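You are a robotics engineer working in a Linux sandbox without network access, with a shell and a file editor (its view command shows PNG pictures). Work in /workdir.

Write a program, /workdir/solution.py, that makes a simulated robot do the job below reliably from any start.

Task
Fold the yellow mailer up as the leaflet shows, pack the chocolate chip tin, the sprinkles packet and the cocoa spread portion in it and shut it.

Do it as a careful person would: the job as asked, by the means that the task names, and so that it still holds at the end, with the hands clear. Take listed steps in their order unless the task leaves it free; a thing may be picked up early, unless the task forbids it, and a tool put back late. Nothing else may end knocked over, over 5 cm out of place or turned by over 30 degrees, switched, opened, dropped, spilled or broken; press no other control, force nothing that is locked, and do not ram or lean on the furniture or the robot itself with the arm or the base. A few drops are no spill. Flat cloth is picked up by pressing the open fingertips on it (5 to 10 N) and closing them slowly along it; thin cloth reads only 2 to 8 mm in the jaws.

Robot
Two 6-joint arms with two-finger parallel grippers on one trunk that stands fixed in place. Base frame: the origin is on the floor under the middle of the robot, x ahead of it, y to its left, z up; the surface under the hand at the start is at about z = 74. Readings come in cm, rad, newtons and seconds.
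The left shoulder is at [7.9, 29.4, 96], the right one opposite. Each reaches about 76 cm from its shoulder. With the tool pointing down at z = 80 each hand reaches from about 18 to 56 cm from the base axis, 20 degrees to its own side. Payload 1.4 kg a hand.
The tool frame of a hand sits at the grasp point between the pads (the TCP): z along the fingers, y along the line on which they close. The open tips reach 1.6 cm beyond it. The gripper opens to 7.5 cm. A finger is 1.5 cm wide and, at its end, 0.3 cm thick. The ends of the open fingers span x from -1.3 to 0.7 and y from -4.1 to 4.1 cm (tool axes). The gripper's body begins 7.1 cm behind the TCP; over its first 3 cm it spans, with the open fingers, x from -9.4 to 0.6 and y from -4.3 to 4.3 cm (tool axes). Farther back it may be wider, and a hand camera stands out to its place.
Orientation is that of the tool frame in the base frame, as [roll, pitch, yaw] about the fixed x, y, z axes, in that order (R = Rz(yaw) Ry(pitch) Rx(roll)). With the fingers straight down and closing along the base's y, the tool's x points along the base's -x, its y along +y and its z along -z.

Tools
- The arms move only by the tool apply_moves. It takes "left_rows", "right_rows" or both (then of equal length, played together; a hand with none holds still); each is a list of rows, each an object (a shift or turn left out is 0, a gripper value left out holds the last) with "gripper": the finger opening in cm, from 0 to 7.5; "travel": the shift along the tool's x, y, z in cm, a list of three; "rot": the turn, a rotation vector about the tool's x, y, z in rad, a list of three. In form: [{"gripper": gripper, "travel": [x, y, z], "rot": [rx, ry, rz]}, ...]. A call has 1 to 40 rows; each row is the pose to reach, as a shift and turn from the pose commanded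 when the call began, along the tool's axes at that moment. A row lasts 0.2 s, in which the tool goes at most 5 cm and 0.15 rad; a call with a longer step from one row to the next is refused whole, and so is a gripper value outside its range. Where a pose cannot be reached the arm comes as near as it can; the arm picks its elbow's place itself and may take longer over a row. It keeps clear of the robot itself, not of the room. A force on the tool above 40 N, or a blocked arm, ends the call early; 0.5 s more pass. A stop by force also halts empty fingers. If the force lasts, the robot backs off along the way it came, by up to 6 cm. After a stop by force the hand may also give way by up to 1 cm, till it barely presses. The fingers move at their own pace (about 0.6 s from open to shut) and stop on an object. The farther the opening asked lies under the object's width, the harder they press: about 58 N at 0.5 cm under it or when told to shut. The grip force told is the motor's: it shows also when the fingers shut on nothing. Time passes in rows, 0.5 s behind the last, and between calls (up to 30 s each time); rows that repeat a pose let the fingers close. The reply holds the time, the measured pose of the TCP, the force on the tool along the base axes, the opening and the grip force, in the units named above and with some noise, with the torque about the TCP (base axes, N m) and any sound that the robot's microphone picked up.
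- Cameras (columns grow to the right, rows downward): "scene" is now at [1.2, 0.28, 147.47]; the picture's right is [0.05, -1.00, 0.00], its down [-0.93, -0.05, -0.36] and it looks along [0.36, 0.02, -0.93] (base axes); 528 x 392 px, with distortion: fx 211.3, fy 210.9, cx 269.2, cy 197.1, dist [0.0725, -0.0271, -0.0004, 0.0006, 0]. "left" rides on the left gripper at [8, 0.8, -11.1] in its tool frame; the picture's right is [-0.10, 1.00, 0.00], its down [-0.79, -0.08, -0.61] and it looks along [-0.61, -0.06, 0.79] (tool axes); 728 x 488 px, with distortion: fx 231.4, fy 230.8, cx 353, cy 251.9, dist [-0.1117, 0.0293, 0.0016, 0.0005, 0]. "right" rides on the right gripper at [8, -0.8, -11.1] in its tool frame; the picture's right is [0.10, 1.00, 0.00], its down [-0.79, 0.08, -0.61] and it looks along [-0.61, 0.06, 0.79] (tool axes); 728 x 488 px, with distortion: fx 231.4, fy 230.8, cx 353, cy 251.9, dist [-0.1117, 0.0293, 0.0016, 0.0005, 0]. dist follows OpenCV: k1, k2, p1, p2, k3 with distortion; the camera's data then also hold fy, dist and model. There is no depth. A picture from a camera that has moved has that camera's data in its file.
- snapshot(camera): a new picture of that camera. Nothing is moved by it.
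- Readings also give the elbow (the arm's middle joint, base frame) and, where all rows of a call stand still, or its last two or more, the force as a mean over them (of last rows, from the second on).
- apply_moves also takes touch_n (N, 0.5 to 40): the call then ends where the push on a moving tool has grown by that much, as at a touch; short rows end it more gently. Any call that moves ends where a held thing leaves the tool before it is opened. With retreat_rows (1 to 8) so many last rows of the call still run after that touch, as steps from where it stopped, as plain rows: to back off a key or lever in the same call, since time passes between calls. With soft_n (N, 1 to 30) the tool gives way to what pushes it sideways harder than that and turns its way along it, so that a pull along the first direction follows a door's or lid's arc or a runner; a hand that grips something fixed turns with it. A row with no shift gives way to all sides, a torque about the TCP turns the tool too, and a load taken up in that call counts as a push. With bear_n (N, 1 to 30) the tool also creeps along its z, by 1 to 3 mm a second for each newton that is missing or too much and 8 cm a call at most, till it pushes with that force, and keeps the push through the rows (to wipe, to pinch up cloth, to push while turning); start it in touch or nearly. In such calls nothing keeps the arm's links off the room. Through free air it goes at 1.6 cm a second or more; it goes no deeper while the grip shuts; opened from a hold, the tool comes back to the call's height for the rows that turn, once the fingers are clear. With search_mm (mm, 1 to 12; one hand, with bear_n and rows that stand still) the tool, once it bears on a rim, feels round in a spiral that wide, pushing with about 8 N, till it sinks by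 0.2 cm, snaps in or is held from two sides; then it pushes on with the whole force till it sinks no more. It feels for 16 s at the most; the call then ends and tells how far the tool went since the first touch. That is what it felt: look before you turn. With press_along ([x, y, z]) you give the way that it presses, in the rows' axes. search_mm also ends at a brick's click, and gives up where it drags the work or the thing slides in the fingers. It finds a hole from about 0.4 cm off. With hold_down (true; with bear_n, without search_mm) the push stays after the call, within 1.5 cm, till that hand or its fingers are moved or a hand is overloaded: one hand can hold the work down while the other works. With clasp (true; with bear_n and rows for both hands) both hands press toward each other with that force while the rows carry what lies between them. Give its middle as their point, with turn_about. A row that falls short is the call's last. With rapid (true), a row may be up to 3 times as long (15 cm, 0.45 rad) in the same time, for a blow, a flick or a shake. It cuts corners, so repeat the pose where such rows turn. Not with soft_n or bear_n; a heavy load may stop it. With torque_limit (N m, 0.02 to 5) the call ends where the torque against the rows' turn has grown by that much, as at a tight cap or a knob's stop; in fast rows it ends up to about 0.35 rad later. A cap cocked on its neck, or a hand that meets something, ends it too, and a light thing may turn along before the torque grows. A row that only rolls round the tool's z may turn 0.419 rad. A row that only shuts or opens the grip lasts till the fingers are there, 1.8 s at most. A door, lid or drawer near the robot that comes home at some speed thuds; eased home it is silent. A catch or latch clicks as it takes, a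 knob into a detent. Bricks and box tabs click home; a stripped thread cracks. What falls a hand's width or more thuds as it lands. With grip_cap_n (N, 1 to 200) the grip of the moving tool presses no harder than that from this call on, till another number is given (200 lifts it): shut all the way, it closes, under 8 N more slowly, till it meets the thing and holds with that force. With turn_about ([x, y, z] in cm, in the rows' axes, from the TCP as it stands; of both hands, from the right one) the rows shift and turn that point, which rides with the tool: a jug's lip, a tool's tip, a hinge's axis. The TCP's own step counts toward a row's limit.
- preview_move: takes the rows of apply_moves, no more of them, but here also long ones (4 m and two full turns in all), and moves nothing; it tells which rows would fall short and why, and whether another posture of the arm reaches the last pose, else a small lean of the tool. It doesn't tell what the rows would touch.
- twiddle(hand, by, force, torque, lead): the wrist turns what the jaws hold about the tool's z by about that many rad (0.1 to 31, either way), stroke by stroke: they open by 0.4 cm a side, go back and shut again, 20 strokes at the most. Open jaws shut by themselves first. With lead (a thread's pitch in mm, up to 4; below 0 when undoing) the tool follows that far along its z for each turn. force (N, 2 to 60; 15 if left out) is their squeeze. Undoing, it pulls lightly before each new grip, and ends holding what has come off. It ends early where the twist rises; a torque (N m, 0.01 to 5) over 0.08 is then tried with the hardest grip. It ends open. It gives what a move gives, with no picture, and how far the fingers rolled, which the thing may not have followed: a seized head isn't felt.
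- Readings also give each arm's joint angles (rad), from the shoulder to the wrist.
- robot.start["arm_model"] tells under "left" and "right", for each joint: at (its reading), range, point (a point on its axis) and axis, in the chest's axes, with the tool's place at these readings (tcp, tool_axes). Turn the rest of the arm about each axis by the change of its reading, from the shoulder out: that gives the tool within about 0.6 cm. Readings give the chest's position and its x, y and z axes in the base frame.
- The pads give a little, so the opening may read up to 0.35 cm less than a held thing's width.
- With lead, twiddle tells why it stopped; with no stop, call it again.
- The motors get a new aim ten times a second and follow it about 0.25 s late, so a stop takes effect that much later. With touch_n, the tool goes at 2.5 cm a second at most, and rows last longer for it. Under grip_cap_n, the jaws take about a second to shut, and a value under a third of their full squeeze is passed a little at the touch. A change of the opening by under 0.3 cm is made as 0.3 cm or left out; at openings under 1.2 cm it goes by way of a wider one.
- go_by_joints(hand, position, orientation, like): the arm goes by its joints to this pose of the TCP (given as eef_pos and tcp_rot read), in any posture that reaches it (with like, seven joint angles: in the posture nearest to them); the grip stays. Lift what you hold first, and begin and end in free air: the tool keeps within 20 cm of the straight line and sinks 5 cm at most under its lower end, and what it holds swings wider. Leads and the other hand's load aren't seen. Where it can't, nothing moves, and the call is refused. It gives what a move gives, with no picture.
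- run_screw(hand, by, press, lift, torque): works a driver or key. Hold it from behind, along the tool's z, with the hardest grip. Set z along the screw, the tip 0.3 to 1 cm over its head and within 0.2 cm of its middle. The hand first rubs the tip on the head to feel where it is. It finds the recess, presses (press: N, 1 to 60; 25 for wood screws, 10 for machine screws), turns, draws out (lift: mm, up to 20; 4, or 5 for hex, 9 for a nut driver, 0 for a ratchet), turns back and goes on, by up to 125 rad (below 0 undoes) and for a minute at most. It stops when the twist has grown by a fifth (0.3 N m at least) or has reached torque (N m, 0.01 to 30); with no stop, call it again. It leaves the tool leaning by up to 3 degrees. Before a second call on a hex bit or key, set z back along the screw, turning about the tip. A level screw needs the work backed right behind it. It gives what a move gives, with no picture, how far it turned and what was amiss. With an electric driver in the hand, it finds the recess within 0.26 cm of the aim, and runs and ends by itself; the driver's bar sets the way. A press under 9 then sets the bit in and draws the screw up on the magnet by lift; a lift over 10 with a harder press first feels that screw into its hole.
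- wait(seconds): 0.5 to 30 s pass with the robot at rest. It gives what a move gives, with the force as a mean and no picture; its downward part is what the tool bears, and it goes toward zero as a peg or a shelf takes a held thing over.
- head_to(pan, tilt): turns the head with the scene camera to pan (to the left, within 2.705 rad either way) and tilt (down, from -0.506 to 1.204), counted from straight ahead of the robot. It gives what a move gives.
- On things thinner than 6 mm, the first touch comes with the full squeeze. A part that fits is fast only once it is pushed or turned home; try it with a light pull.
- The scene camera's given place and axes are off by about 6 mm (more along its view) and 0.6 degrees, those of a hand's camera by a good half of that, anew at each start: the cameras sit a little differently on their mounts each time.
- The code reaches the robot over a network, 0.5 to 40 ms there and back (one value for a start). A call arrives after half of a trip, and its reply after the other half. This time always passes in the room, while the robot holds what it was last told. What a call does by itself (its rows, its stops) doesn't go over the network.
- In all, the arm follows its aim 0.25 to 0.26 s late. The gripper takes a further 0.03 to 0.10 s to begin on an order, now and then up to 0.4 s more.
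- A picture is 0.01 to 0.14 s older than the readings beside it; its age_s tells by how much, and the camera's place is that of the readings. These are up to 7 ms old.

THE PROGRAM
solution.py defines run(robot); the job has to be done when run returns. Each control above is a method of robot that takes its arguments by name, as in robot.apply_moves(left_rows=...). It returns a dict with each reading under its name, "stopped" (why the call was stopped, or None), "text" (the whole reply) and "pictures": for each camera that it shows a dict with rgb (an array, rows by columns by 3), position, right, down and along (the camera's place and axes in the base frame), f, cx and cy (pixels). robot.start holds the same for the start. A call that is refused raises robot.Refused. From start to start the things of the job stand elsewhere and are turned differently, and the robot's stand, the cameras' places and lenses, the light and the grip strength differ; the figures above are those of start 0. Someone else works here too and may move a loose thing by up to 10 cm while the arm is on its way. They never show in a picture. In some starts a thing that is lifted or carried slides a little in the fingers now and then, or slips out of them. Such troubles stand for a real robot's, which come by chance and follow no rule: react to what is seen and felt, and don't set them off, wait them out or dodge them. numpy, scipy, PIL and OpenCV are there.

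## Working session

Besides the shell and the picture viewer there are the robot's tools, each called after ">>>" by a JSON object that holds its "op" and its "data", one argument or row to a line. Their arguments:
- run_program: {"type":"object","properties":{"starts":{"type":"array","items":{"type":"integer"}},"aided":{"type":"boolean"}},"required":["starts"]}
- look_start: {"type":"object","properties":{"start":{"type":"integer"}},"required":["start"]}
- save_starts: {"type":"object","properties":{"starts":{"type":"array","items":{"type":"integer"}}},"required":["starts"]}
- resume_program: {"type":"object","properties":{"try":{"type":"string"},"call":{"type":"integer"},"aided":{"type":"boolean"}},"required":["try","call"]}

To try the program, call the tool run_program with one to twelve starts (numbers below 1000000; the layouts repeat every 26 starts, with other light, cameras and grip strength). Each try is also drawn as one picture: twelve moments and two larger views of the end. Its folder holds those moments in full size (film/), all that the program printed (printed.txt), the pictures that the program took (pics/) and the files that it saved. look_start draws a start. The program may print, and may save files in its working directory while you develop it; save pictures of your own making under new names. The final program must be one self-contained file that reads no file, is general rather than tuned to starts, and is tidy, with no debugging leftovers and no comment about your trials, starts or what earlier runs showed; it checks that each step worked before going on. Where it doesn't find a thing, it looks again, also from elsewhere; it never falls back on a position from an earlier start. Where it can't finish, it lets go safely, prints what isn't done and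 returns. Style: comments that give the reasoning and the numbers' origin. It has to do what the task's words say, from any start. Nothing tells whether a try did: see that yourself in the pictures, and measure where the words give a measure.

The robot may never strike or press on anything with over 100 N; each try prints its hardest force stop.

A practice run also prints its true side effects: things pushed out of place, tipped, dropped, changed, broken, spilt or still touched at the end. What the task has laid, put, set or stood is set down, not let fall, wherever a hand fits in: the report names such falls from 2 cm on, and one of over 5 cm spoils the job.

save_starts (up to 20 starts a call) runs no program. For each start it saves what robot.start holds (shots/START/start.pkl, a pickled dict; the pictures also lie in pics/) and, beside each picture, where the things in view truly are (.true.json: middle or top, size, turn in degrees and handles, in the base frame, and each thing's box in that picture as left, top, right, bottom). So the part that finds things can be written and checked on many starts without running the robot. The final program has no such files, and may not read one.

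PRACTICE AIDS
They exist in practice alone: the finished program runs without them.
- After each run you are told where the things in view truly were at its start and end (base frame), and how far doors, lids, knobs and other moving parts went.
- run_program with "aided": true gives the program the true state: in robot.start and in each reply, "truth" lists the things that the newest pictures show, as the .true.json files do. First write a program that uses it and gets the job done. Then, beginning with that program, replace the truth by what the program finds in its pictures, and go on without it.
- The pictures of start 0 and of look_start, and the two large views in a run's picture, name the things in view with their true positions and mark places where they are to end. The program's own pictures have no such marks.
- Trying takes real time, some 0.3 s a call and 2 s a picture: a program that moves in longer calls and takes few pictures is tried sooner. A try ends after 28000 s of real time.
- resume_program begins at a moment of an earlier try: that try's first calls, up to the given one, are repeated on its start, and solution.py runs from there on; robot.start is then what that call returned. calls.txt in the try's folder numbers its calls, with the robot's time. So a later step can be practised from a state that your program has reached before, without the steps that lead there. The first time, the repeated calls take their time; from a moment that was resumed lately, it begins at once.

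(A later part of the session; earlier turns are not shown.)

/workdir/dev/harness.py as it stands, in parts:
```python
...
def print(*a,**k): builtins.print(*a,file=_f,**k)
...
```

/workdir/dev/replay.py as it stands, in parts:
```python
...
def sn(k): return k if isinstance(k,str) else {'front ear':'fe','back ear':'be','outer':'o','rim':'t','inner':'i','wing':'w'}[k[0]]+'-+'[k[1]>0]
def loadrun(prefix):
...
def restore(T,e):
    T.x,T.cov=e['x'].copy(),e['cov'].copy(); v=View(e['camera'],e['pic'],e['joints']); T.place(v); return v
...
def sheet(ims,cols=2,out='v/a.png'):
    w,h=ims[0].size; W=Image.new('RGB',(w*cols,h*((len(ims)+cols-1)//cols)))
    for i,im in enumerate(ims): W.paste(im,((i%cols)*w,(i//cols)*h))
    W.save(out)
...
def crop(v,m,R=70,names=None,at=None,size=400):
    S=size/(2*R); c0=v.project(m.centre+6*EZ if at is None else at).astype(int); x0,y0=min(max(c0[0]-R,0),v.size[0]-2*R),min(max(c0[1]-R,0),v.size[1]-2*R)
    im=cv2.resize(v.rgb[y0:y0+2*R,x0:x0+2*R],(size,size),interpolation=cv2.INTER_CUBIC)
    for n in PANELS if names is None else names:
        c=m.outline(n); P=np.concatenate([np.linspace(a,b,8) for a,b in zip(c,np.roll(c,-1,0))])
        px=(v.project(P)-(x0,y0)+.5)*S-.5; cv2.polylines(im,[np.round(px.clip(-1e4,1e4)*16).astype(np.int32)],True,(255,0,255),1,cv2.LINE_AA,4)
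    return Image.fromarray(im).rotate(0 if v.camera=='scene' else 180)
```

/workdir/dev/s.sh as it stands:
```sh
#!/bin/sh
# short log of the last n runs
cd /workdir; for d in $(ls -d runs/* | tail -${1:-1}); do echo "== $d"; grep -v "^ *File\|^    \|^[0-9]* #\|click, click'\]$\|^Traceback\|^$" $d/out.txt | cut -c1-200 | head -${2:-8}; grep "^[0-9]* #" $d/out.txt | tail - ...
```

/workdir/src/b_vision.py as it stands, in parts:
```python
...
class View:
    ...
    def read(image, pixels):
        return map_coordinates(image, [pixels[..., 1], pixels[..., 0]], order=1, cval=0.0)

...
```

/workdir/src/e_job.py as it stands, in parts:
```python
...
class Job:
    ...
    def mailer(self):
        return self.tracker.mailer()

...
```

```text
truly, at the start (base frame, cm): yellow mailer middle [51.1, 4.6, 74.1], turned 4.0 degrees; chocolate chip tin middle [41.0, -24.5, 75.1], turned -114.0 degrees; yellow mailer inside top [51.1, 5.0, 74.2], turned 4.0 degrees; sprinkles packet middle [58.6, -29.4, 75.0], turned 90.0 degrees; cocoa spread portion middle [32.9, 36.1, 74.9], turned 59.0 degrees; yellow mailer left front ear middle [40.0, -4.7, 74.1], turned to -0.0 degrees (shut 90.0, open 0.0); yellow mailer left inner wall middle [32.1, 3.2, 74.1], turned to 0.0 degrees (shut 90.0, open 0.0); yellow mailer left wall top middle [35.3, 3.4, 74.1], turned to 0.0 degrees (shut 90.0, open 0.0); yellow mailer left back ear middle [38.7, 12.1, 74.1], turned to 0.0 degrees (shut 90.0, open 0.0); yellow mailer left outer wall middle [38.5, 3.6, 74.1], turned to -0.0 degrees (shut 90.0, open 0.0); yellow mailer left lid wing middle [38.8, 21.0, 74.1], turned to 0.0 degrees (shut 90.0, open 0.0); yellow mailer front wall middle [51.7, -3.9, 74.1], turned to 0.0 degrees (shut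 90.0, open 0.0); yellow mailer back wall middle [50.4, 13.2, 74.1], turned to -0.0 degrees (shut 90.0, open 0.0); yellow mailer lid middle [49.8, 21.6, 74.1], turned to -0.0 degrees (shut 90.0, open 0.0); yellow mailer tuck flap middle [49.2, 29.8, 74.1], turned to -0.0 degrees (shut 90.0, open 0.0); yellow mailer right front ear middle [63.5, -2.9, 74.1], turned to -0.0 degrees (shut 90.0, open 0.0)
truly, at the end (base frame, cm): hand tracker middle [60.8, -55.5, 80.2], turned -90.0 degrees; yellow mailer left wall top middle [42.8, 10.1, 80.1], turned to 87.4 degrees (shut 90.0, open 0.0); red tracker dock middle [60.8, -55.5, 76.9], turned -90.0 degrees; yellow mailer right wall top middle [42.3, -8.7, 80.1], turned to 89.1 degrees (shut 90.0, open 0.0); yellow mailer left outer wall middle [42.8, 10.3, 77.1], turned to 89.6 degrees (shut 90.0, open 0.0); yellow mailer left inner wall middle [42.8, 9.8, 77.2], turned to 91.9 degrees (shut 90.0, open 0.0); yellow mailer right outer wall middle [42.3, -8.9, 77.1], turned to 89.6 degrees (shut 90.0, open 0.0); spacer ring middle [33.8, 76.0, 75.1], turned -90.0 degrees; yellow mailer right inner wall middle [42.3, -8.4, 77.2], turned to 90.7 degrees (shut 90.0, open 0.0); hand tracker middle [60.8, -67.5, 80.2], turned -90.0 degrees; yellow tracker dock middle [60.8, -67.5, 76.9], turned -90.0 degrees
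truly, parts that move: yellow mailer left front ear turns from 90 (shut) to 0 (open) degrees: -0 at the start, -6.1 to 156.7 on the way, 89.5 at the end; yellow mailer left inner wall turns from 90 (shut) to 0 (open) degrees: 0 at the start, 0 to 108.8 on the way, 91.9 at the end; yellow mailer left wall top turns from 90 (shut) to 0 (open) degrees: 0 at the start, -0.1 to 100.1 on the way, 87.4 at the end; yellow mailer left back ear turns from 90 (shut) to 0 (open) degrees: 0 at the start, -27.8 to 157.1 on the way, 89.5 at the end; yellow mailer left outer wall turns from 90 (shut) to 0 (open) degrees: -0 at the start, -0.2 to 90.4 on the way, 89.6 at the end; yellow mailer left lid wing turns from 90 (shut) to 0 (open) degrees: 0 at the start, 0 to 167.5 on the way, 95.9 at the end; yellow mailer front wall turns from 90 (shut) to 0 (open) degrees: 0 at the start, 0 to 140.7 on the way, 89.2 at the end; yellow mailer back wall turns from 90 (shut) to 0 (open) degrees: -0 at the start, -0.1 to 160.9 on the way, 91.2 at the end

start 81: the program ran to its end; ended at 942 s after 812 calls; force stops 0; side effects: none; picture: runs/085_start81/film.png
truly, at the start (base frame, cm): yellow mailer middle [47.0, 4.7, 74.1], turned -162.0 degrees; chocolate chip tin middle [40.0, -22.6, 75.1], turned -3.0 degrees; yellow mailer inside top [47.1, 4.3, 74.2], turned -162.0 degrees; sprinkles packet middle [68.5, -21.3, 75.0], turned 122.0 degrees; cocoa spread portion middle [43.8, 29.0, 74.9], turned -69.0 degrees; yellow mailer right back ear middle [38.4, -7.0, 74.1], turned to 0.0 degrees (shut 90.0, open 0.0); yellow mailer right lid wing middle [42.0, -15.1, 74.1], turned to 0.0 degrees (shut 90.0, open 0.0); yellow mailer right inner wall middle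 [29.0, -1.3, 74.1], turned to -0.0 degrees (shut 90.0, open 0.0); yellow mailer right wall top middle [32.0, -0.3, 74.1], turned to -0.0 degrees (shut 90.0, open 0.0); yellow mailer right front ear middle [33.1, 9.0, 74.1], turned to -0.0 degrees (shut 90.0, open 0.0); yellow mailer right outer wall middle [35.0, 0.7, 74.1], turned to -0.0 degrees (shut 90.0, open 0.0); yellow mailer front wall middle [44.3, 12.8, 74.1], turned to 0.0 degrees (shut 90.0, open 0.0); yellow mailer lid middle [52.4, -11.5, 74.1], turned to -0.0 degrees (shut 90.0, open 0.0); yellow mailer back wall middle [49.7, -3.5, 74.1], turned to -0.0 degrees (shut 90.0, open 0.0); yellow mailer tuck flap middle [55.0, -19.3, 74.1], turned to -0.0 degrees (shut 90.0, open 0.0); yellow mailer left front ear middle [55.5, 16.4, 74.1], turned to -0.0 degrees (shut 90.0, open 0.0)
truly, at the end (base frame, cm): spacer ring middle [38.8, 71.0, 75.1], turned -90.0 degrees; yellow mailer left wall top middle [43.2, 10.2, 80.1], turned to 86.6 degrees (shut 90.0, open 0.0); yellow mailer right wall top middle [41.8, -8.5, 80.1], turned to 90.4 degrees (shut 90.0, open 0.0); yellow mailer left outer wall middle [43.3, 10.4, 77.1], turned to 89.6 degrees (shut 90.0, open 0.0); yellow mailer right outer wall middle [41.8, -8.8, 77.1], turned to 89.6 degrees (shut 90.0, open 0.0); yellow mailer left inner wall middle [43.2, 9.9, 77.2], turned to 93.0 degrees (shut 90.0, open 0.0); yellow mailer right inner wall middle [41.8, -8.3, 77.1], turned to 89.2 degrees (shut 90.0, open 0.0); hand tracker middle [65.8, -60.5, 80.2], turned -90.0 degrees; spacer ring middle [38.8, 78.5, 75.1], turned -90.0 degrees; red tracker dock middle [65.8, -60.5, 76.9], turned -90.0 degrees
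truly, parts that move: yellow mailer right back ear turns from 90 (shut) to 0 (open) degrees: 0 at the start, -51.8 to 164.2 on the way, 89.5 at the end; yellow mailer right lid wing turns from 90 (shut) to 0 (open) degrees: 0 at the start, 0 to 164.1 on the way, 94.1 at the end; yellow mailer right inner wall turns from 90 (shut) to 0 (open) degrees: -0 at the start, -0 to 103.6 on the way, 89.2 at the end; yellow mailer right wall top turns from 90 (shut) to 0 (open) degrees: -0 at the start, -0.2 to 98.7 on the way, 90.4 at the end; yellow mailer right front ear turns from 90 (shut) to 0 (open) degrees: -0 at the start, -5.1 to 169.8 on the way, 89.5 at the end; yellow mailer right outer wall turns from 90 (shut) to 0 (open) degrees: -0 at the start, -0 to 90.4 on the way, 89.6 at the end; yellow mailer front wall turns from 90 (shut) to 0 (open) degrees: 0 at the start, 0 to 140.2 on the way, 89.2 at the end; yellow mailer lid turns from 90 (shut) to 0 (open) degrees: -0 at the start, -6.3 to 91 on the way, 91 at the end

start 82: the program ran to its end; ended at 955 s after 808 calls; force stops 0; side effects: none; picture: runs/085_start82/film.png
truly, at the start (base frame, cm): yellow mailer middle [42.9, 2.3, 74.1], turned -93.0 degrees; chocolate chip tin middle [49.0, -20.5, 75.1], turned -142.0 degrees; yellow mailer inside top [43.3, 2.3, 74.2], turned -93.0 degrees; sprinkles packet middle [42.1, -30.5, 75.0], turned 30.0 degrees; cocoa spread portion middle [40.4, 35.2, 74.9], turned -142.0 degrees; yellow mailer left front ear middle [35.1, 14.6, 74.1], turned to -0.0 degrees (shut 90.0, open 0.0); yellow mailer right front ear middle [33.8, -9.0, 74.1], turned to -0.0 degrees (shut 90.0, open 0.0); yellow mailer front wall middle [34.3, 2.8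, 74.1], turned to 0.0 degrees (shut 90.0, open 0.0); yellow mailer left outer wall middle [43.6, 14.9, 74.1], turned to -0.0 degrees (shut 90.0, open 0.0); yellow mailer right wall top middle [42.0, -13.5, 74.1], turned to 0.0 degrees (shut 90.0, open 0.0); yellow mailer right inner wall middle [41.8, -16.6, 74.1], turned to 0.0 degrees (shut 90.0, open 0.0); yellow mailer right outer wall middle [42.2, -10.2, 74.1], turned to -0.0 degrees (shut 90.0, open 0.0); yellow mailer left wall top middle [43.8, 18.2, 74.1], turned to 0.0 degrees (shut 90.0, open 0.0); yellow mailer left inner wall middle [44.0, 21.3, 74.1], turned to 0.0 degrees (shut 90.0, open 0.0); yellow mailer left back ear middle [52.0, 13.7, 74.1], turned to 0.0 degrees (shut 90.0, open 0.0); yellow mailer right back ear middle [50.7, -9.9, 74.1], turned to 0.0 degrees (shut 90.0, open 0.0)
truly, at the end (base frame, cm): spacer ring middle [33.8, 71.0, 75.1], turned -90.0 degrees; yellow mailer left wall top middle [42.2, 10.1, 80.1], turned to 92.2 degrees (shut 90.0, open 0.0); yellow mailer right wall top middle [40.5, -8.6, 80.1], turned to 86.9 degrees (shut 90.0, open 0.0); hand tracker middle [60.8, -60.5, 80.2], turned -90.0 degrees; yellow mailer left outer wall middle [42.2, 10.3, 77.1], turned to 89.6 degrees (shut 90.0, open 0.0); yellow mailer left inner wall middle [42.1, 9.8, 77.1], turned to 87.1 degrees (shut 90.0, open 0.0); yellow mailer left lid wing middle [42.1, 9.3, 77.6], turned to 93.1 degrees (shut 90.0, open 0.0); yellow mailer right outer wall middle [40.4, -8.8, 77.1], turned to 89.6 degrees (shut 90.0, open 0.0); yellow mailer right inner wall middle [40.5, -8.3, 77.2], turned to 92.9 degrees (shut 90.0, open 0.0); red tracker dock middle [60.8, -60.5, 76.9], turned -90.0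 degrees; spacer ring middle [33.8, 78.5, 75.1], turned -90.0 degrees; medium tier middle [46.3, 77.0, 75.5], turned -90.0 degrees
truly, parts that move: yellow mailer left front ear turns from 90 (shut) to 0 (open) degrees: -0 at the start, -10.5 to 155.4 on the way, 89.5 at the end; yellow mailer right front ear turns from 90 (shut) to 0 (open) degrees: -0 at the start, -10.5 to 157.8 on the way, 89.5 at the end; yellow mailer front wall turns from 90 (shut) to 0 (open) degrees: 0 at the start, 0 to 143 on the way, 89.4 at the end; yellow mailer left outer wall turns from 90 (shut) to 0 (open) degrees: -0 at the start, -0.1 to 90.4 on the way, 89.6 at the end; yellow mailer right wall top turns from 90 (shut) to 0 (open) degrees: 0 at the start, -0.2 to 102.4 on the way, 86.9 at the end; yellow mailer right inner wall turns from 90 (shut) to 0 (open) degrees: 0 at the start, 0 to 104.7 on the way, 92.9 at the end; yellow mailer right outer wall turns from 90 (shut) to 0 (open) degrees: -0 at the start, -0 to 90.4 on the way, 89.6 at the end; yellow mailer left wall top turns from 90 (shut) to 0 (open) degrees: 0 at the start, 0 to 96.7 on the way, 92.2 at the end

start 84: the program ran to its end; ended at 905 s after 774 calls; force stops 0; side effects: none; picture: runs/085_start84/film.png
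truly, at the start (base frame, cm): yellow mailer middle [46.2, 19.1, 74.1], turned -93.0 degrees; chocolate chip tin middle [41.1, -17.7, 75.1], turned -37.0 degrees; yellow mailer inside top [46.6, 19.1, 74.2], turned -93.0 degrees; sprinkles packet middle [53.4, -8.6, 75.0], turned 103.0 degrees; cocoa spread portion middle [54.7, 49.7, 74.9], turned 1.0 degrees; yellow mailer right inner wall middle [45.1, 0.1, 74.1], turned to 0.0 degrees (shut 90.0, open 0.0); yellow mailer front wall middle [37.7, 19.6, 74.1], turned to 0.0 degrees (shut 90.0, open 0.0); yellow mailer right front ear middle [37.1, 7.8, 74.1], turned to -0.0 degrees (shut 90.0, open 0.0); yellow mailer right wall top middle [45.3, 3.3, 74.1], turned to 0.0 degrees (shut 90.0, open 0.0); yellow mailer left front ear middle [38.5, 31.4, 74.1], turned to -0.0 degrees (shut 90.0, open 0.0); yellow mailer right outer wall middle [45.5, 6.5, 74.1], turned to -0.0 degrees (shut 90.0, open 0.0); yellow mailer left outer wall middle [47.0, 31.7, 74.1], turned to -0.0 degrees (shut 90.0, open 0.0); yellow mailer left wall top middle [47.1, 34.9, 74.1], turned to 0.0 degrees (shut 90.0, open 0.0); yellow mailer left inner wall middle [47.3, 38.1, 74.1], turned to 0.0 degrees (shut 90.0, open 0.0); yellow mailer right back ear middle [54.0, 6.8, 74.1], turned to 0.0 degrees (shut 90.0, open 0.0); yellow mailer back wall middle [54.8, 18.6, 74.1], turned to -0.0 degrees (shut 90.0, open 0.0)
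truly, at the end (base frame, cm): yellow mailer right wall top middle [41.4, -9.1, 80.1], turned to 93.4 degrees (shut 90.0, open 0.0); yellow mailer left wall top middle [42.3, 9.6, 80.1], turned to 89.6 degrees (shut 90.0, open 0.0); yellow mailer right outer wall middle [41.3, -9.3, 77.1], turned to 89.6 degrees (shut 90.0, open 0.0); yellow mailer left outer wall middle [42.4, 9.8, 77.1], turned to 89.6 degrees (shut 90.0, open 0.0); yellow mailer right inner wall middle [41.4, -8.8, 77.1], turned to 85.9 degrees (shut 90.0, open 0.0); yellow mailer left inner wall middle [42.3, 9.3, 77.2], turned to 89.7 degrees (shut 90.0, open 0.0); yellow mailer right lid wing middle [41.3, -8.3, 77.6], turned to 93.7 degrees (shut 90.0, open 0.0); hand tracker middle [70.8, -50.5, 80.2], turned -90.0 degrees
truly, parts that move: yellow mailer right inner wall turns from 90 (shut) to 0 (open) degrees: 0 at the start, 0 to 109.6 on the way, 85.9 at the end; yellow mailer front wall turns from 90 (shut) to 0 (open) degrees: 0 at the start, 0 to 140.6 on the way, 89.3 at the end; yellow mailer right front ear turns from 90 (shut) to 0 (open) degrees: -0 at the start, -5.8 to 165.1 on the way, 89.5 at the end; yellow mailer right wall top turns from 90 (shut) to 0 (open) degrees: 0 at the start, -0.2 to 101.8 on the way, 93.4 at the end; yellow mailer left front ear turns from 90 (shut) to 0 (open) degrees: -0 at the start, -5.8 to 156.2 on the way, 89.5 at the end; yellow mailer right outer wall turns from 90 (shut) to 0 (open) degrees: -0 at the start, -0 to 90.4 on the way, 89.6 at the end; yellow mailer left outer wall turns from 90 (shut) to 0 (open) degrees: -0 at the start, -0 to 90.4 on the way, 89.6 at the end; yellow mailer left wall top turns from 90 (shut) to 0 (open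) degrees: 0 at the start, -0.1 to 102.7 on the way, 89.6 at the end

start 87: the program ran to its end; ended at 957 s after 800 calls; force stops 0; side effects: none; picture: runs/085_start87/film.png
truly, at the start (base frame, cm): yellow mailer middle [53.4, 5.2, 74.1], turned 39.0 degrees; chocolate chip tin middle [64.8, -13.2, 75.1], turned 2.0 degrees; yellow mailer inside top [53.2, 5.5, 74.2], turned 39.0 degrees; sprinkles packet middle [47.8, -22.1, 75.0], turned -26.0 degrees; cocoa spread portion middle [61.6, 29.9, 74.9], turned -148.0 degrees; yellow mailer left lid wing middle [34.0, 11.6, 74.1], turned to 0.0 degrees (shut 90.0, open 0.0); yellow mailer left back ear middle [39.0, 4.3, 74.1], turned to 0.0 degrees (shut 90.0, open 0.0); yellow mailer lid middle [42.6, 18.4, 74.1], turned to -0.0 degrees (shut 90.0, open 0.0); yellow mailer tuck flap middle [37.5, 24.8, 74.1], turned to 0.0 degrees (shut 90.0, open 0.0); yellow mailer left inner wall middle [38.7, -6.8, 74.1], turned to -0.0 degrees (shut 90.0, open 0.0); yellow mailer back wall middle [48.0, 11.9, 74.1], turned to -0.0 degrees (shut 90.0, open 0.0); yellow mailer left wall top middle [41.2, -4.8, 74.1], turned to -0.0 degrees (shut 90.0, open 0.0); yellow mailer left outer wall middle [43.7, -2.8, 74.1], turned to -0.0 degrees (shut 90.0, open 0.0); yellow mailer left front ear middle [49.6, -8.8, 74.1], turned to -0.0 degrees (shut 90.0, open 0.0); yellow mailer right lid wing middle [51.1, 25.5, 74.1], turned to 0.0 degrees (shut 90.0, open 0.0); yellow mailer right back ear middle [57.2, 19.2, 74.1], turned to 0.0 degrees (shut 90.0, open 0.0)
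truly, at the end (base frame, cm): yellow mailer left wall top middle [44.8, 10.0, 80.1], turned to 84.9 degrees (shut 90.0, open 0.0); yellow mailer right wall top middle [43.7, -8.7, 80.1], turned to 90.3 degrees (shut 90.0, open 0.0); yellow mailer left outer wall middle [44.8, 10.2, 77.1], turned to 89.6 degrees (shut 90.0, open 0.0); yellow mailer right outer wall middle [43.7, -8.9, 77.1], turned to 89.6 degrees (shut 90.0, open 0.0); yellow mailer left inner wall middle [44.8, 9.7, 77.2], turned to 94.4 degrees (shut 90.0, open 0.0); yellow mailer right inner wall middle [43.7, -8.4, 77.2], turned to 89.0 degrees (shut 90.0, open 0.0); spacer ring middle [48.8, 76.0, 75.1], turned -90.0 degrees
truly, parts that move: yellow mailer left lid wing turns from 90 (shut) to 0 (open) degrees: 0 at the start, 0 to 165.9 on the way, 95.1 at the end; yellow mailer left back ear turns from 90 (shut) to 0 (open) degrees: 0 at the start, -19.9 to 156.8 on the way, 89.5 at the end; yellow mailer lid turns from 90 (shut) to 0 (open) degrees: -0 at the start, -5.1 to 91 on the way, 91 at the end; yellow mailer tuck flap turns from 90 (shut) to 0 (open) degrees: 0 at the start, 0 to 114.7 on the way, 88.6 at the end; yellow mailer left inner wall turns from 90 (shut) to 0 (open) degrees: -0 at the start, -0 to 105.8 on the way, 94.4 at the end; yellow mailer back wall turns from 90 (shut) to 0 (open) degrees: -0 at the start, -0.3 to 156.6 on the way, 91.2 at the end; yellow mailer left wall top turns from 90 (shut) to 0 (open) degrees: -0 at the start, -0.1 to 92.2 on the way, 84.9 at the end; yellow mailer left outer wall turns from 90 (shut) to 0 (open) degrees: -0 at the start, -0.1 to 90.4 on the way, 89.6 at the end

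start 94: the program ran to its end; ended at 964 s after 816 calls; force stops 0; side effects: none; picture: runs/085_start94/film.png
truly, at the start (base frame, cm): yellow mailer middle [42.5, 21.2, 74.1], turned 95.0 degrees; chocolate chip tin middle [42.7, -26.1, 75.1], turned -81.0 degrees; yellow mailer inside top [42.1, 21.2, 74.2], turned 95.0 degrees; sprinkles packet middle [32.5, -20.3, 75.0], turned -64.0 degrees; cocoa spread portion middle [37.0, 50.2, 74.9], turned 142.0 degrees; yellow mailer right back ear middle [33.1, 32.3, 74.1], turned to 0.0 degrees (shut 90.0, open 0.0); yellow mailer right outer wall middle [41.4, 33.8, 74.1], turned to -0.0 degrees (shut 90.0, open 0.0); yellow mailer right wall top middle [41.2, 37.0, 74.1], turned to 0.0 degrees (shut 90.0, open 0.0); yellow mailer right inner wall middle [40.9, 40.2, 74.1], turned to 0.0 degrees (shut 90.0, open 0.0); yellow mailer right lid wing middle [24.4, 30.7, 74.1], turned to 0.0 degrees (shut 90.0, open 0.0); yellow mailer back wall middle [34.0, 20.5, 74.1], turned to -0.0 degrees (shut 90.0, open 0.0); yellow mailer left lid wing middle [26.3, 8.8, 74.1], turned to 0.0 degrees (shut 90.0, open 0.0); yellow mailer right front ear middle [49.9, 33.7, 74.1], turned to -0.0 degrees (shut 90.0, open 0.0); yellow mailer left back ear middle [35.2, 8.7, 74.1], turned to 0.0 degrees (shut 90.0, open 0.0); yellow mailer lid middle [25.5, 19.8, 74.1], turned to -0.0 degrees (shut 90.0, open 0.0); yellow mailer left inner wall middle [44.2, 2.3, 74.1], turned to 0.0 degrees (shut 90.0, open 0.0)
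truly, at the end (base frame, cm): hand tracker middle [60.8, -55.5, 80.2], turned -90.0 degrees; yellow mailer left wall top middle [41.2, 10.7, 80.1], turned to 90.0 degrees (shut 90.0, open 0.0); red tracker dock middle [60.8, -55.5, 76.9], turned -90.0 degrees; yellow mailer left outer wall middle [41.2, 10.9, 77.1], turned to 89.6 degrees (shut 90.0, open 0.0); yellow mailer left inner wall middle [41.2, 10.4, 77.2], turned to 89.7 degrees (shut 90.0, open 0.0); yellow mailer left lid wing middle [41.1, 9.9, 77.6], turned to 93.7 degrees (shut 90.0, open 0.0); yellow mailer right wall top middle [40.6, -8.1, 80.1], turned to 87.7 degrees (shut 90.0, open 0.0); spacer ring middle [33.8, 76.0, 75.1], turned -90.0 degrees; yellow mailer right outer wall middle [40.6, -8.3, 77.1], turned to 89.6 degrees (shut 90.0, open 0.0); yellow mailer right inner wall middle [40.7, -7.8, 77.2], turned to 92.2 degrees (shut 90.0, open 0.0); hand tracker middle [60.8, -67.5, 80.2], turned -90.0 degrees; yellow tracker dock middle [60.8, -67.5, 76.9], turned -90.0 degrees
truly, parts that move: yellow mailer right back ear turns from 90 (shut) to 0 (open) degrees: 0 at the start, -61.8 to 171.8 on the way, 89.5 at the end; yellow mailer right outer wall turns from 90 (shut) to 0 (open) degrees: -0 at the start, -0 to 90.4 on the way, 89.6 at the end; yellow mailer right wall top turns from 90 (shut) to 0 (open) degrees: 0 at the start, -0.2 to 102.9 on the way, 87.7 at the end; yellow mailer right inner wall turns from 90 (shut) to 0 (open) degrees: 0 at the start, 0 to 108.5 on the way, 92.2 at the end; yellow mailer right lid wing turns from 90 (shut) to 0 (open) degrees: 0 at the start, 0 to 164.7 on the way, 93.9 at the end; yellow mailer back wall turns from 90 (shut) to 0 (open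) degrees: -0 at the start, -0.1 to 161.4 on the way, 91.2 at the end; yellow mailer left lid wing turns from 90 (shut) to 0 (open) degrees: 0 at the start, 0 to 163.6 on the way, 93.7 at the end; yellow mailer right front ear turns from 90 (shut) to 0 (open) degrees: -0 at the start, -11.7 to 160.5 on the way, 89.5 at the end
```

```bash
cd /workdir && sh dev/s.sh 12 | cut -c1-230
```

```text
== runs/085_start66
   ! 778 stopped in row 2 (right hand): the held thing left the tool; the commanded pose is now the measured one ['stopped in row 2 (right hand): the held thing left the tool; the commanded pose is no
   AGAIN #832 shut the lid (42.4,-0.4)-91 e0.4/0 w+=95 lid=79? flap=99/88? w-=101/98
   ! 846 stopped in row 14 (right hand): the force on the tool passed its limit at 85 N (the readings are from after the stop); the commanded pose is now the measured one ['stops so far: 1, the hardes
   TROUBLE #846 shut the lid stopped in row 14 (right hand): the force on the tool passed its limit at 85 N (the readings are from after the stop); the commanded pose is now the m ['shut_lid', 'follow
   ! 848 None ['stops so far: 1, the hardest at 85 N']
   ! 850 None ['stops so far: 1, the hardest at 85 N']
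   ! 852 None ['stops so far: 1, the hardest at 85 N']
   ! 854 None ['stops so far: 1, the hardest at 85 N']
19 #865 t991 shut lid (40.2,-0.1)-97 e0.3/0 w+=95 lid=78/81? flap=99/93 w-=97  in[0.1 4.8 1.2] 65 t0  in[5.1 4.6 1.1] -175 t0  in[-6.   4.1  1. ] -171 t0
== runs/085_start72
   ! 80 stopped in row 8 (left hand): the held thing left the tool; the commanded pose is now the measured one ['stopped in row 8 (left hand): the held thing left the tool; the commanded pose is now t
   TROUBLE #80 put the cocoa spread portion aside stopped in row 8 (left hand): the held thing left the tool; the commanded pose is now the measured one ['park', 'swing', 'move', 'play']
   AGAIN #99 put the cocoa spread portion aside (47.7,-20.6)-28 e0.7/0   at[41.0, 16.4, 74.9] -63.0 t0
19 #826 t990 shut lid (41.7,0.2)-93 e0.3/0 w-=93/98? lid=91/95? flap=89? w+=98?  in[1.  3.  1.2] -118 t0  in[5.6 2.2 1.1] 0 t0  in[-5.4  2.6  1. ] 0 t0
== runs/085_start73
19 #795 t938 shut lid (41.9,0.9)-91 e0.4/-0 w+=95? lid=91/94? flap=89? w-=94?  in[0.2 3.  1.2] -164 t0  in[5.3 2.1 1.1] -3 t0  in[-5.2  2.6  1. ] 0 t0
== runs/085_start74
19 #812 t926 shut lid (42.3,-0.3)-93 e0.2/-0 w-=94/97? lid=91/95? w+=93 flap=89?  in[0.7 2.9 1.2] -75 t0  in[5.5 2.1 1.1] -2 t0  in[-5.4  2.7  1. ] -180 t0
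== runs/085_start75
   TROUBLE #249 fold the back wall up the blank could not be carried into place ['fold_back']
   AGAIN #268 fold the back wall up (51.8,4.3)89 e0.5/1 front=84?
19 #863 t1011 shut lid (41.4,0.5)-91 e0.5/-0 flap=89? lid=91/95? w+=96? w-=99?  in[0.6 3.  1.2] -119 t0  in[5.7 0.2 1.1] 0 t0  in[-5.6 -0.1  1. ] 179 t0
== runs/085_start77
19 #767 t911 shut lid (42.3,0.9)-93 e0.4/0 w+=94? w-=96/99? lid=91/95? flap=89?  in[0.4 3.  1.2] 159 t0  in[5.2 2.2 1.1] 179 t0  in[-5.5  2.6  1. ] -180 t0
== runs/085_start79
   ! 46 stopped in row 7 (right hand): the held thing left the tool; the commanded pose is now the measured one ['stopped in row 7 (right hand): the held thing left the tool; the commanded pose is now
   TROUBLE #46 put the chocolate chip tin aside stopped in row 7 (right hand): the held thing left the tool; the commanded pose is now the measured one ['park', 'swing', 'move', 'play']
   AGAIN #65 put the chocolate chip tin aside (51.1,4.6)4 e0.5/0   at[43.0, -31.1, 75.1] -117.0 t0
19 #869 t1009 shut lid (42.5,0.7)-92 e0.1/0 w-=96? lid=91/94? flap=89? w+=93?  in[0.4 2.9 1.2] -45 t0  in[5.3 2.1 1.1] 179 t0  in[-5.2  2.5  1. ] -177 t0
== runs/085_start81
19 #812 t941 shut lid (42.5,0.8)-94 e0.7/-1 w+=94? lid=91/94? flap=89? w-=99?  in[0.7 3.  1.2] 66 t0  in[5.4 2.1 1.1] 178 t0  in[-5.4  2.7  1. ] 0 t0
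== runs/085_start82
19 #808 t954 shut lid (41.3,0.7)-95 e0.2/-0 w-=93/97 lid=91/95? w+=94? flap=88?  in[0.7 3.  1.2] -65 t0  in[5.3 2.1 1.1] 177 t0  in[-5.5  2.6  1. ] 0 t0
== runs/085_start84
19 #774 t905 shut lid (41.8,0.3)-93 e0.3/-0 w-=95? w+=94 lid=91/95? flap=89?  in[1.1 3.  1.2] 34 t0  in[5.6 2.2 1.1] 178 t0  in[-5.3  2.7  1. ] 0 t0
== runs/085_start87
19 #800 t957 shut lid (44.3,0.6)-93 e0.4/-0 w-=95? lid=91/95? flap=89? w+=96?  in[0.6 2.8 1.2] 79 t0  in[5.4 2.  1.1] -1 t0  in[-5.6  2.6  1. ] 0 t0
== runs/085_start94
19 #816 t964 shut lid (40.9,1.3)-92 e0.2/0 w+=94? w-=94 lid=91/94? flap=89?  in[0.6 2.9 1.2] -2 t0  in[5.2 2.2 1.1] -1 t0  in[-5.8  2.6  1. ] 179 t0
```

```bash
cd /workdir && grep "^1[4-9] " runs/085_start66/out.txt | cut -c1-150; cat dev/x1.py; sed -n '756,832p' runs/085_start66/calls.txt | grep -v preview | awk '{printf "%s:%s:%s ", $1,$2,substr($4,1,3)}'; cat > /tmp/a.py <<'E'
exec(open('dev/replay.py').read())
T,log=loadrun('085_start66')
sel=[e for e in log if 757<=e['n']<=833]
for e in sel: print(e['n'],e['camera'],{sn(k):round(v) for k,v in e['ang'].items() if k in (('wing',1),('wing',-1),'lid','flap','front','back') and k in e['fresh']},e['pose'])
ims=[]
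for e in sel:
    v=restore(T,e); ims.append(crop(v,T.mailer(),R=70 if v.camera=='scene' else 110,names=[],size=450))
sheet(ims[:8],4)
E
python3 /tmp/a.py
```

```text
14 #665 t776 fold left wing in (42.0,-0.2)-91 e0.3/1 w-=97
15 #721 t833 fold right wing in (41.9,-0.3)-91 e0.3/0 w+=95 w-=97
16 #754 t886 crease flap (41.9,-0.4)-91 e0.3/1 w+=95/98 flap=54? w-=97
17 #754 t886 fold left wing in (41.9,-0.4)-91 e0.3/1 w+=95/98 flap=54? w-=97
18 #754 t886 fold right wing in (41.9,-0.4)-91 e0.3/1 w+=95/98 flap=54? w-=97
19 #865 t991 shut lid (40.2,-0.1)-97 e0.3/0 w+=95 lid=78/81? flap=99/93 w-=97  in[0.1 4.8 1.2] 65 t0  in[5.1 4.6 1.1] -175 t0  in[-6.   4.1  1. ] -171
class Stop(Exception): pass
def trial(job):
    global WATCH; WATCH=False
    A,r=job.arms,job.robot; mv=A.move; fol=A.follow; kin=job.tracker.kin['right']
    def off(): p,R=kin.pose(A.joints('right')); return ((p-A.command['right'][0]).round(2),np.degrees(logr(R@A.command['right'][1].T)).round(1))
    def say():
        A.view('scene'); a=A.actual('right'); m=job.mailer; near=a.p+a.axes@vec(.6,A.opening('right')/2,1.6)
        o,R=m.bent({n:r.ang[n] for n in('lid','flap')}).frames['flap']; l=(near-o)@R
        if n==99: print(r.n,f'r{l[1]-22.57:.1f} {l[2]:.1f}',(A.aim['right'].force@m.axes).round(1)[1:],*[round(r.ang[n]) for n in('lid','flap')],r.pose[0][0],r.pose[1],r.pose[2] or '',A.opening('right'),A.reply['right_grasp_force'],off()[0])
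    def move(*a,**k):
        try: mv(*a,**k)
        except Failed:
            print(A.reply['right_eef_pos']); say()
            A.reply=r.apply_moves(right_rows=[{}]*5); print(A.reply['right_eef_pos']); say()
            mv(*a,**k)
        say()
    for dv,n in ((.6,6),(-.6,6),(0,99)):
        def follow(hand,aims,ops):
            aims=[a.shifted(dv*job.mailer.axes[:,1],a.force) for a in aims]
            A.move=move; fol(hand,aims[:n],ops[:n]); plain(job)
            if n<99: A.move({hand:list(aims[:n][::-1])+[aims[0].shifted(3*EZ)]}); raise Stop
        A.follow=follow
        try: job.shut_lid()
        except Stop: pass
        print(diff(job),off())
756:893.4:app 757:893.5:sna 758:893.5:sna 760:897.0:app 762:898.4:app 764:899.4:app 766:900.5:app 768:901.7:app 770:902.8:app 772:904.0:app 774:905.1:app 776:906.1:app 778:907.6:app 780:908.6:app 782:909.6:app 784:910.5:app 786:911.5:app 788:912.4:app 790:913.4:app 792:914.3:app 794:915.3:app 796:916.3:app 798:917.2:app 800:918.2:app 802:919.1:app 804:920.1:app 806:921.0:app 808:922.0:app 810:923.6:app 812:924.8:app 814:926.0:app 816:926.9:app 818:927.9:app 820:929.2:app 821:941.8:wai 823:944.3:app 825:947.5:app 826:947.5:sna 827:947.6:sna 829:954.3:app 830:954.3:sna 831:954.4:sna 832:954.4:sna 757 right {'front': 90, 'w+': 95, 'back': 90, 'lid': 0, 'flap': 54, 'w-': 97} ([41.9, -0.4, 74.1], -91.0, 0)
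758 scene {'front': 90, 'w+': 95, 'back': 90, 'lid': 0, 'flap': 54, 'w-': 97} ([41.9, -0.4, 74.1], -91.0, 0)
826 right {'front': 90, 'w+': 95, 'back': 91, 'lid': 79, 'flap': 99, 'w-': 101} ([42.4, -0.4, 74.1], -91.0, 0)
827 scene {'front': 90, 'w+': 95, 'back': 91, 'lid': 79, 'flap': 99, 'w-': 101} ([42.4, -0.4, 74.1], -91.0, 0)
830 scene {'w+': 95, 'w-': 101} ([42.4, -0.4, 74.1], -91.0, 0)
831 left {'w+': 95, 'w-': 101} ([42.4, -0.4, 74.1], -91.0, 0)
832 right {'w+': 95, 'w-': 101} ([42.4, -0.4, 74.1], -91.0, 0)
```

View /workdir/v/a.png

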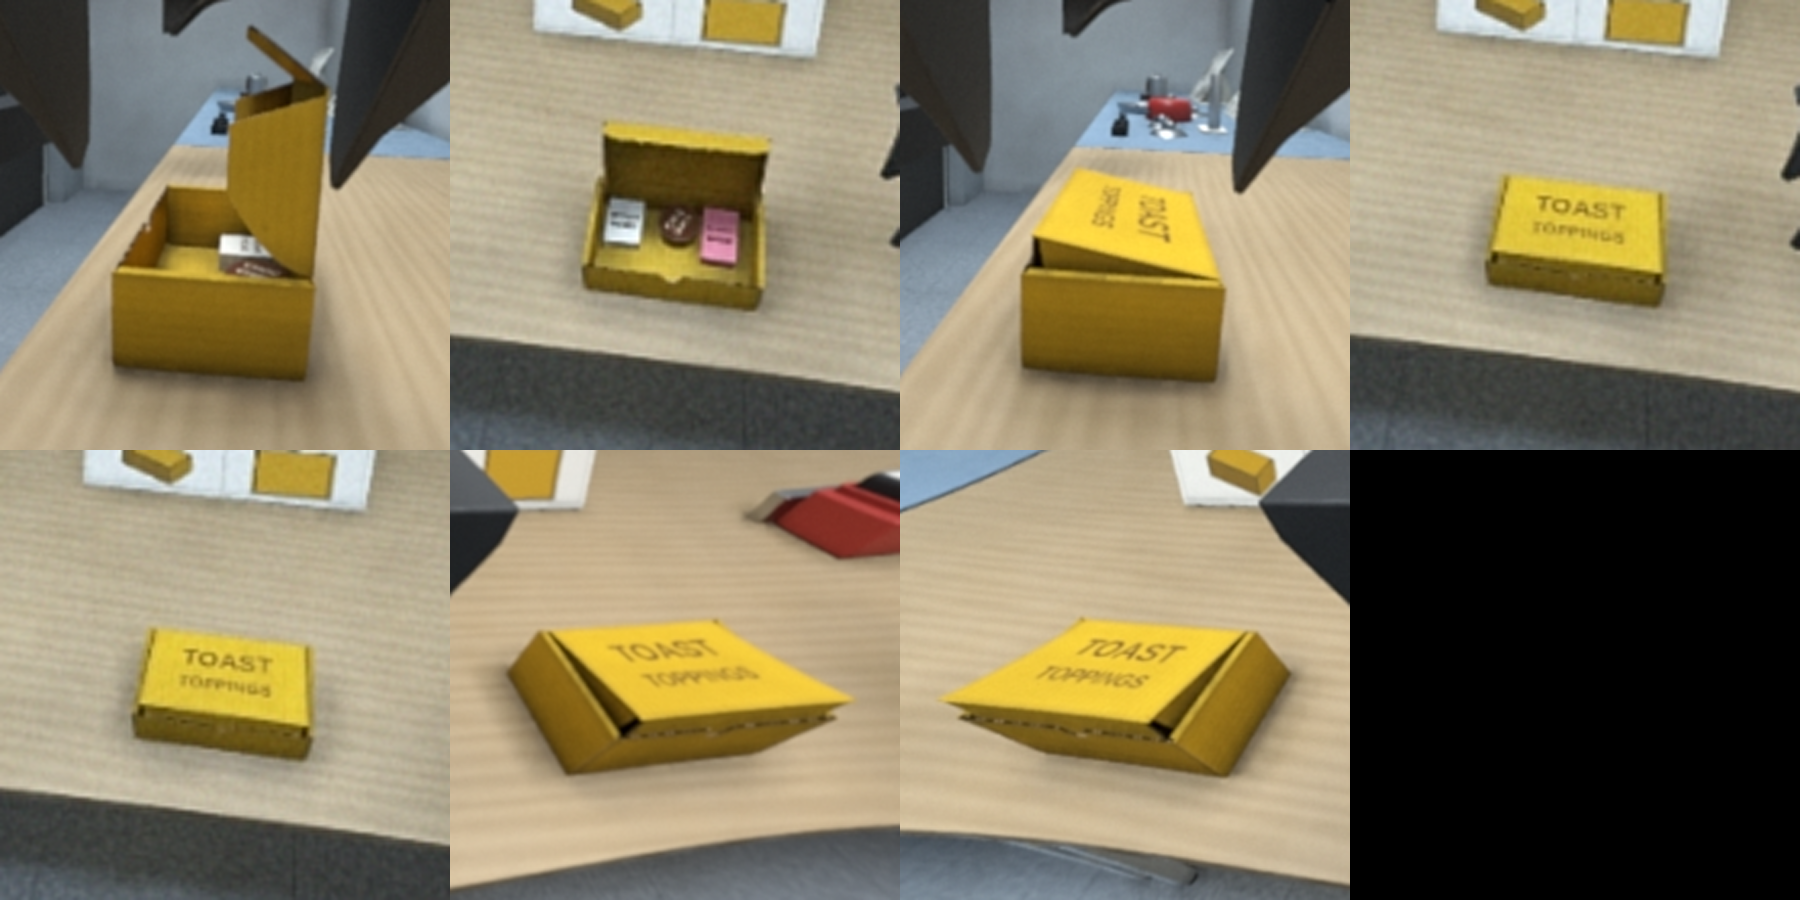

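```bash
cd /workdir && cat > dev/items.py <<'E'
# item places in the box frame at the ends of stages 11..16
import pickle,glob,re,sys,numpy as np
for run in sum((sorted(glob.glob(f'runs/{p}*')) for p in sys.argv[1:]),[]):
    txt=open(run+'/out.txt').read(); out=[]
    for stage,names in ((11,'t'),(12,'ts'),(13,'tsc'),(16,'tsc')):
        m=re.search(rf'^{stage} #(\d+)',txt,re.M); f=m and glob.glob(f'{run}/state_{m[1]}.pkl')
        if not f: continue
        _,pose,items=pickle.load(open(f[0],'rb'))['spy']; a=np.radians(pose[1]); R=np.array([[np.cos(a),-np.sin(a)],[np.sin(a),np.cos(a)]])
        for k in names:
            t=items[{'t':'chocolate chip tin','s':'sprinkles packet','c':'cocoa spread portion'}[k]]; l=(np.array(t['centre'])-pose[0])[:2]@R
            out.append(f"{l[0]:4.1f},{l[1]:4.1f}"+('' if k=='t' else f"/{(t['yaw']-pose[1]+90)%180-90:2.0f}"))
        out.append('|')
    print(run[5:8],run[14:],*out)
E
python3 dev/items.py 084 085
```

```text
084 52  0.1,-0.1 | -0.5,-0.0  5.4,-0.3/ 2 |  0.5, 0.1  5.6,-0.1/ 3 -5.6,-0.5/ 0 |  0.3, 3.1  5.2, 2.2/-1 -5.9, 2.6/-1 |
084 54  0.2,-0.4 | -0.6,-0.2  5.4, 0.1/ 2 |  1.0, 0.2  5.5, 0.2/ 3 -5.3,-0.3/-1 |  0.8, 3.1  5.3, 2.3/ 0 -5.2, 2.6/ 2 |
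084 60  0.3,-0.7 |
084 63  0.2,-0.4 | -0.4,-0.3  5.6,-0.2/ 1 |  0.6,-0.2  5.7,-0.2/ 1 -5.6,-0.3/-1 |  0.6, 3.0  5.4, 2.1/-2 -5.6, 2.7/ 0 |
084 64  0.2,-0.1 | -0.3,-0.0  5.4,-0.5/ 1 |  0.8, 0.1  5.5,-0.4/ 1 -5.4, 0.0/ 0 |  0.7, 3.0  5.2, 2.3/-2 -5.3, 2.7/ 0 |
084 65  0.2,-0.1 | -0.4,-0.0  5.4, 0.5/ 2 |  0.7, 0.1  5.5, 0.5/ 2 -5.5, 0.1/ 0 |  0.8, 3.1  5.3, 2.3/-1 -5.5, 2.7/-1 |
084 67  0.2,-0.6 | -0.5,-0.5  5.5,-0.6/ 2 |  1.0,-0.1  5.5,-0.5/ 2 -5.5, 0.1/ 0 |  0.8, 3.0  5.2, 2.2/-2 -5.5, 2.6/ 0 |
084 69  0.0,-0.9 | -0.6,-1.0  5.5,-0.4/ 0 |  1.0,-0.7  5.7,-0.3/ 1 -5.4,-0.6/ 0 |  0.8, 3.0  5.5, 2.1/-2 -5.4, 2.7/ 0 |
085 66  0.1,-0.2 | -0.7,-0.1  5.4,-0.2/ 1 |  0.3, 0.1  5.4,-0.2/ 1 -5.8,-2.1/ 6 |  0.3, 3.0  5.2, 2.2/-1 -6.1, 2.7/ 0 |
085 72  0.2,-0.9 | -0.6,-0.7  5.4, 0.2/ 0 |  1.1,-0.4  5.6, 0.2/ 0 -5.4,-0.1/ 1 |  1.0, 3.1  5.6, 2.3/ 0 -5.4, 2.6/ 0 |
085 73  0.5,-0.5 | -0.8,-0.3  5.6,-0.2/ 1 |  0.3, 0.8  5.6,-0.2/ 1 -5.3, 0.0/ 0 |  0.1, 3.0  5.3, 2.1/-3 -5.3, 2.7/ 0 |
085 74  0.0,-0.7 | -0.3,-0.6  5.7,-0.1/ 2 |  0.8,-0.5  5.8, 0.0/ 2 -5.4,-0.3/ 0 |  0.8, 3.0  5.5, 2.2/-2 -5.3, 2.7/ 0 |
085 75  0.3,-0.5 | -0.7,-0.3  5.6, 0.1/ 0 |  0.6,-0.1  5.6,-0.0/ 0 -5.7,-0.5/ 0 |  0.6, 3.0  5.6, 0.2/ 0 -5.6,-0.1/-1 |
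085 77  0.0,-0.4 | -0.6,-0.3  5.4, 0.5/ 1 |  0.5,-0.1  5.4, 0.5/ 1 -5.6,-0.8/ 0 |  0.5, 3.1  5.2, 2.3/-1 -5.4, 2.7/ 0 |
085 79  0.1, 0.0 | -0.2,-0.0  5.6, 0.1/ 1 |  0.6, 0.2  5.6, 0.2/ 1 -5.4, 0.3/-1 |  0.4, 3.1  5.4, 2.2/-2 -5.1, 2.6/ 2 |
085 81  0.0,-0.5 | -0.4,-0.4  5.4,-0.3/ 1 |  0.7,-0.4  5.4,-0.3/ 1 -5.5,-0.1/-1 |  0.7, 3.0  5.4, 2.1/-2 -5.4, 2.7/ 0 |
085 82  0.2,-0.3 | -0.4,-0.1  5.5,-0.7/ 1 |  0.8, 0.1  5.6,-0.6/ 1 -5.3, 0.0/ 0 |  0.8, 3.0  5.4, 2.1/-3 -5.3, 2.7/ 0 |
085 84  0.3,-0.5 | -0.3,-0.5  5.6,-0.1/ 1 |  1.0,-0.1  5.6,-0.0/ 2 -5.4,-0.2/ 1 |  1.0, 3.0  5.5, 2.2/-2 -5.3, 2.6/ 0 |
085 87  0.1,-0.5 | -0.5,-0.3  5.6,-0.5/ 1 |  0.6,-0.1  5.5,-0.4/ 1 -5.7,-0.2/ 0 |  0.5, 3.0  5.4, 2.2/-1 -5.6, 2.6/ 0 |
085 94  0.4,-0.6 | -0.6,-0.6  5.5,-0.1/ 2 |  0.7,-0.3  5.5,-0.0/ 2 -5.6,-0.3/ 1 |  0.6, 3.0  5.2, 2.2/-2 -5.7, 2.7/-2 |
```

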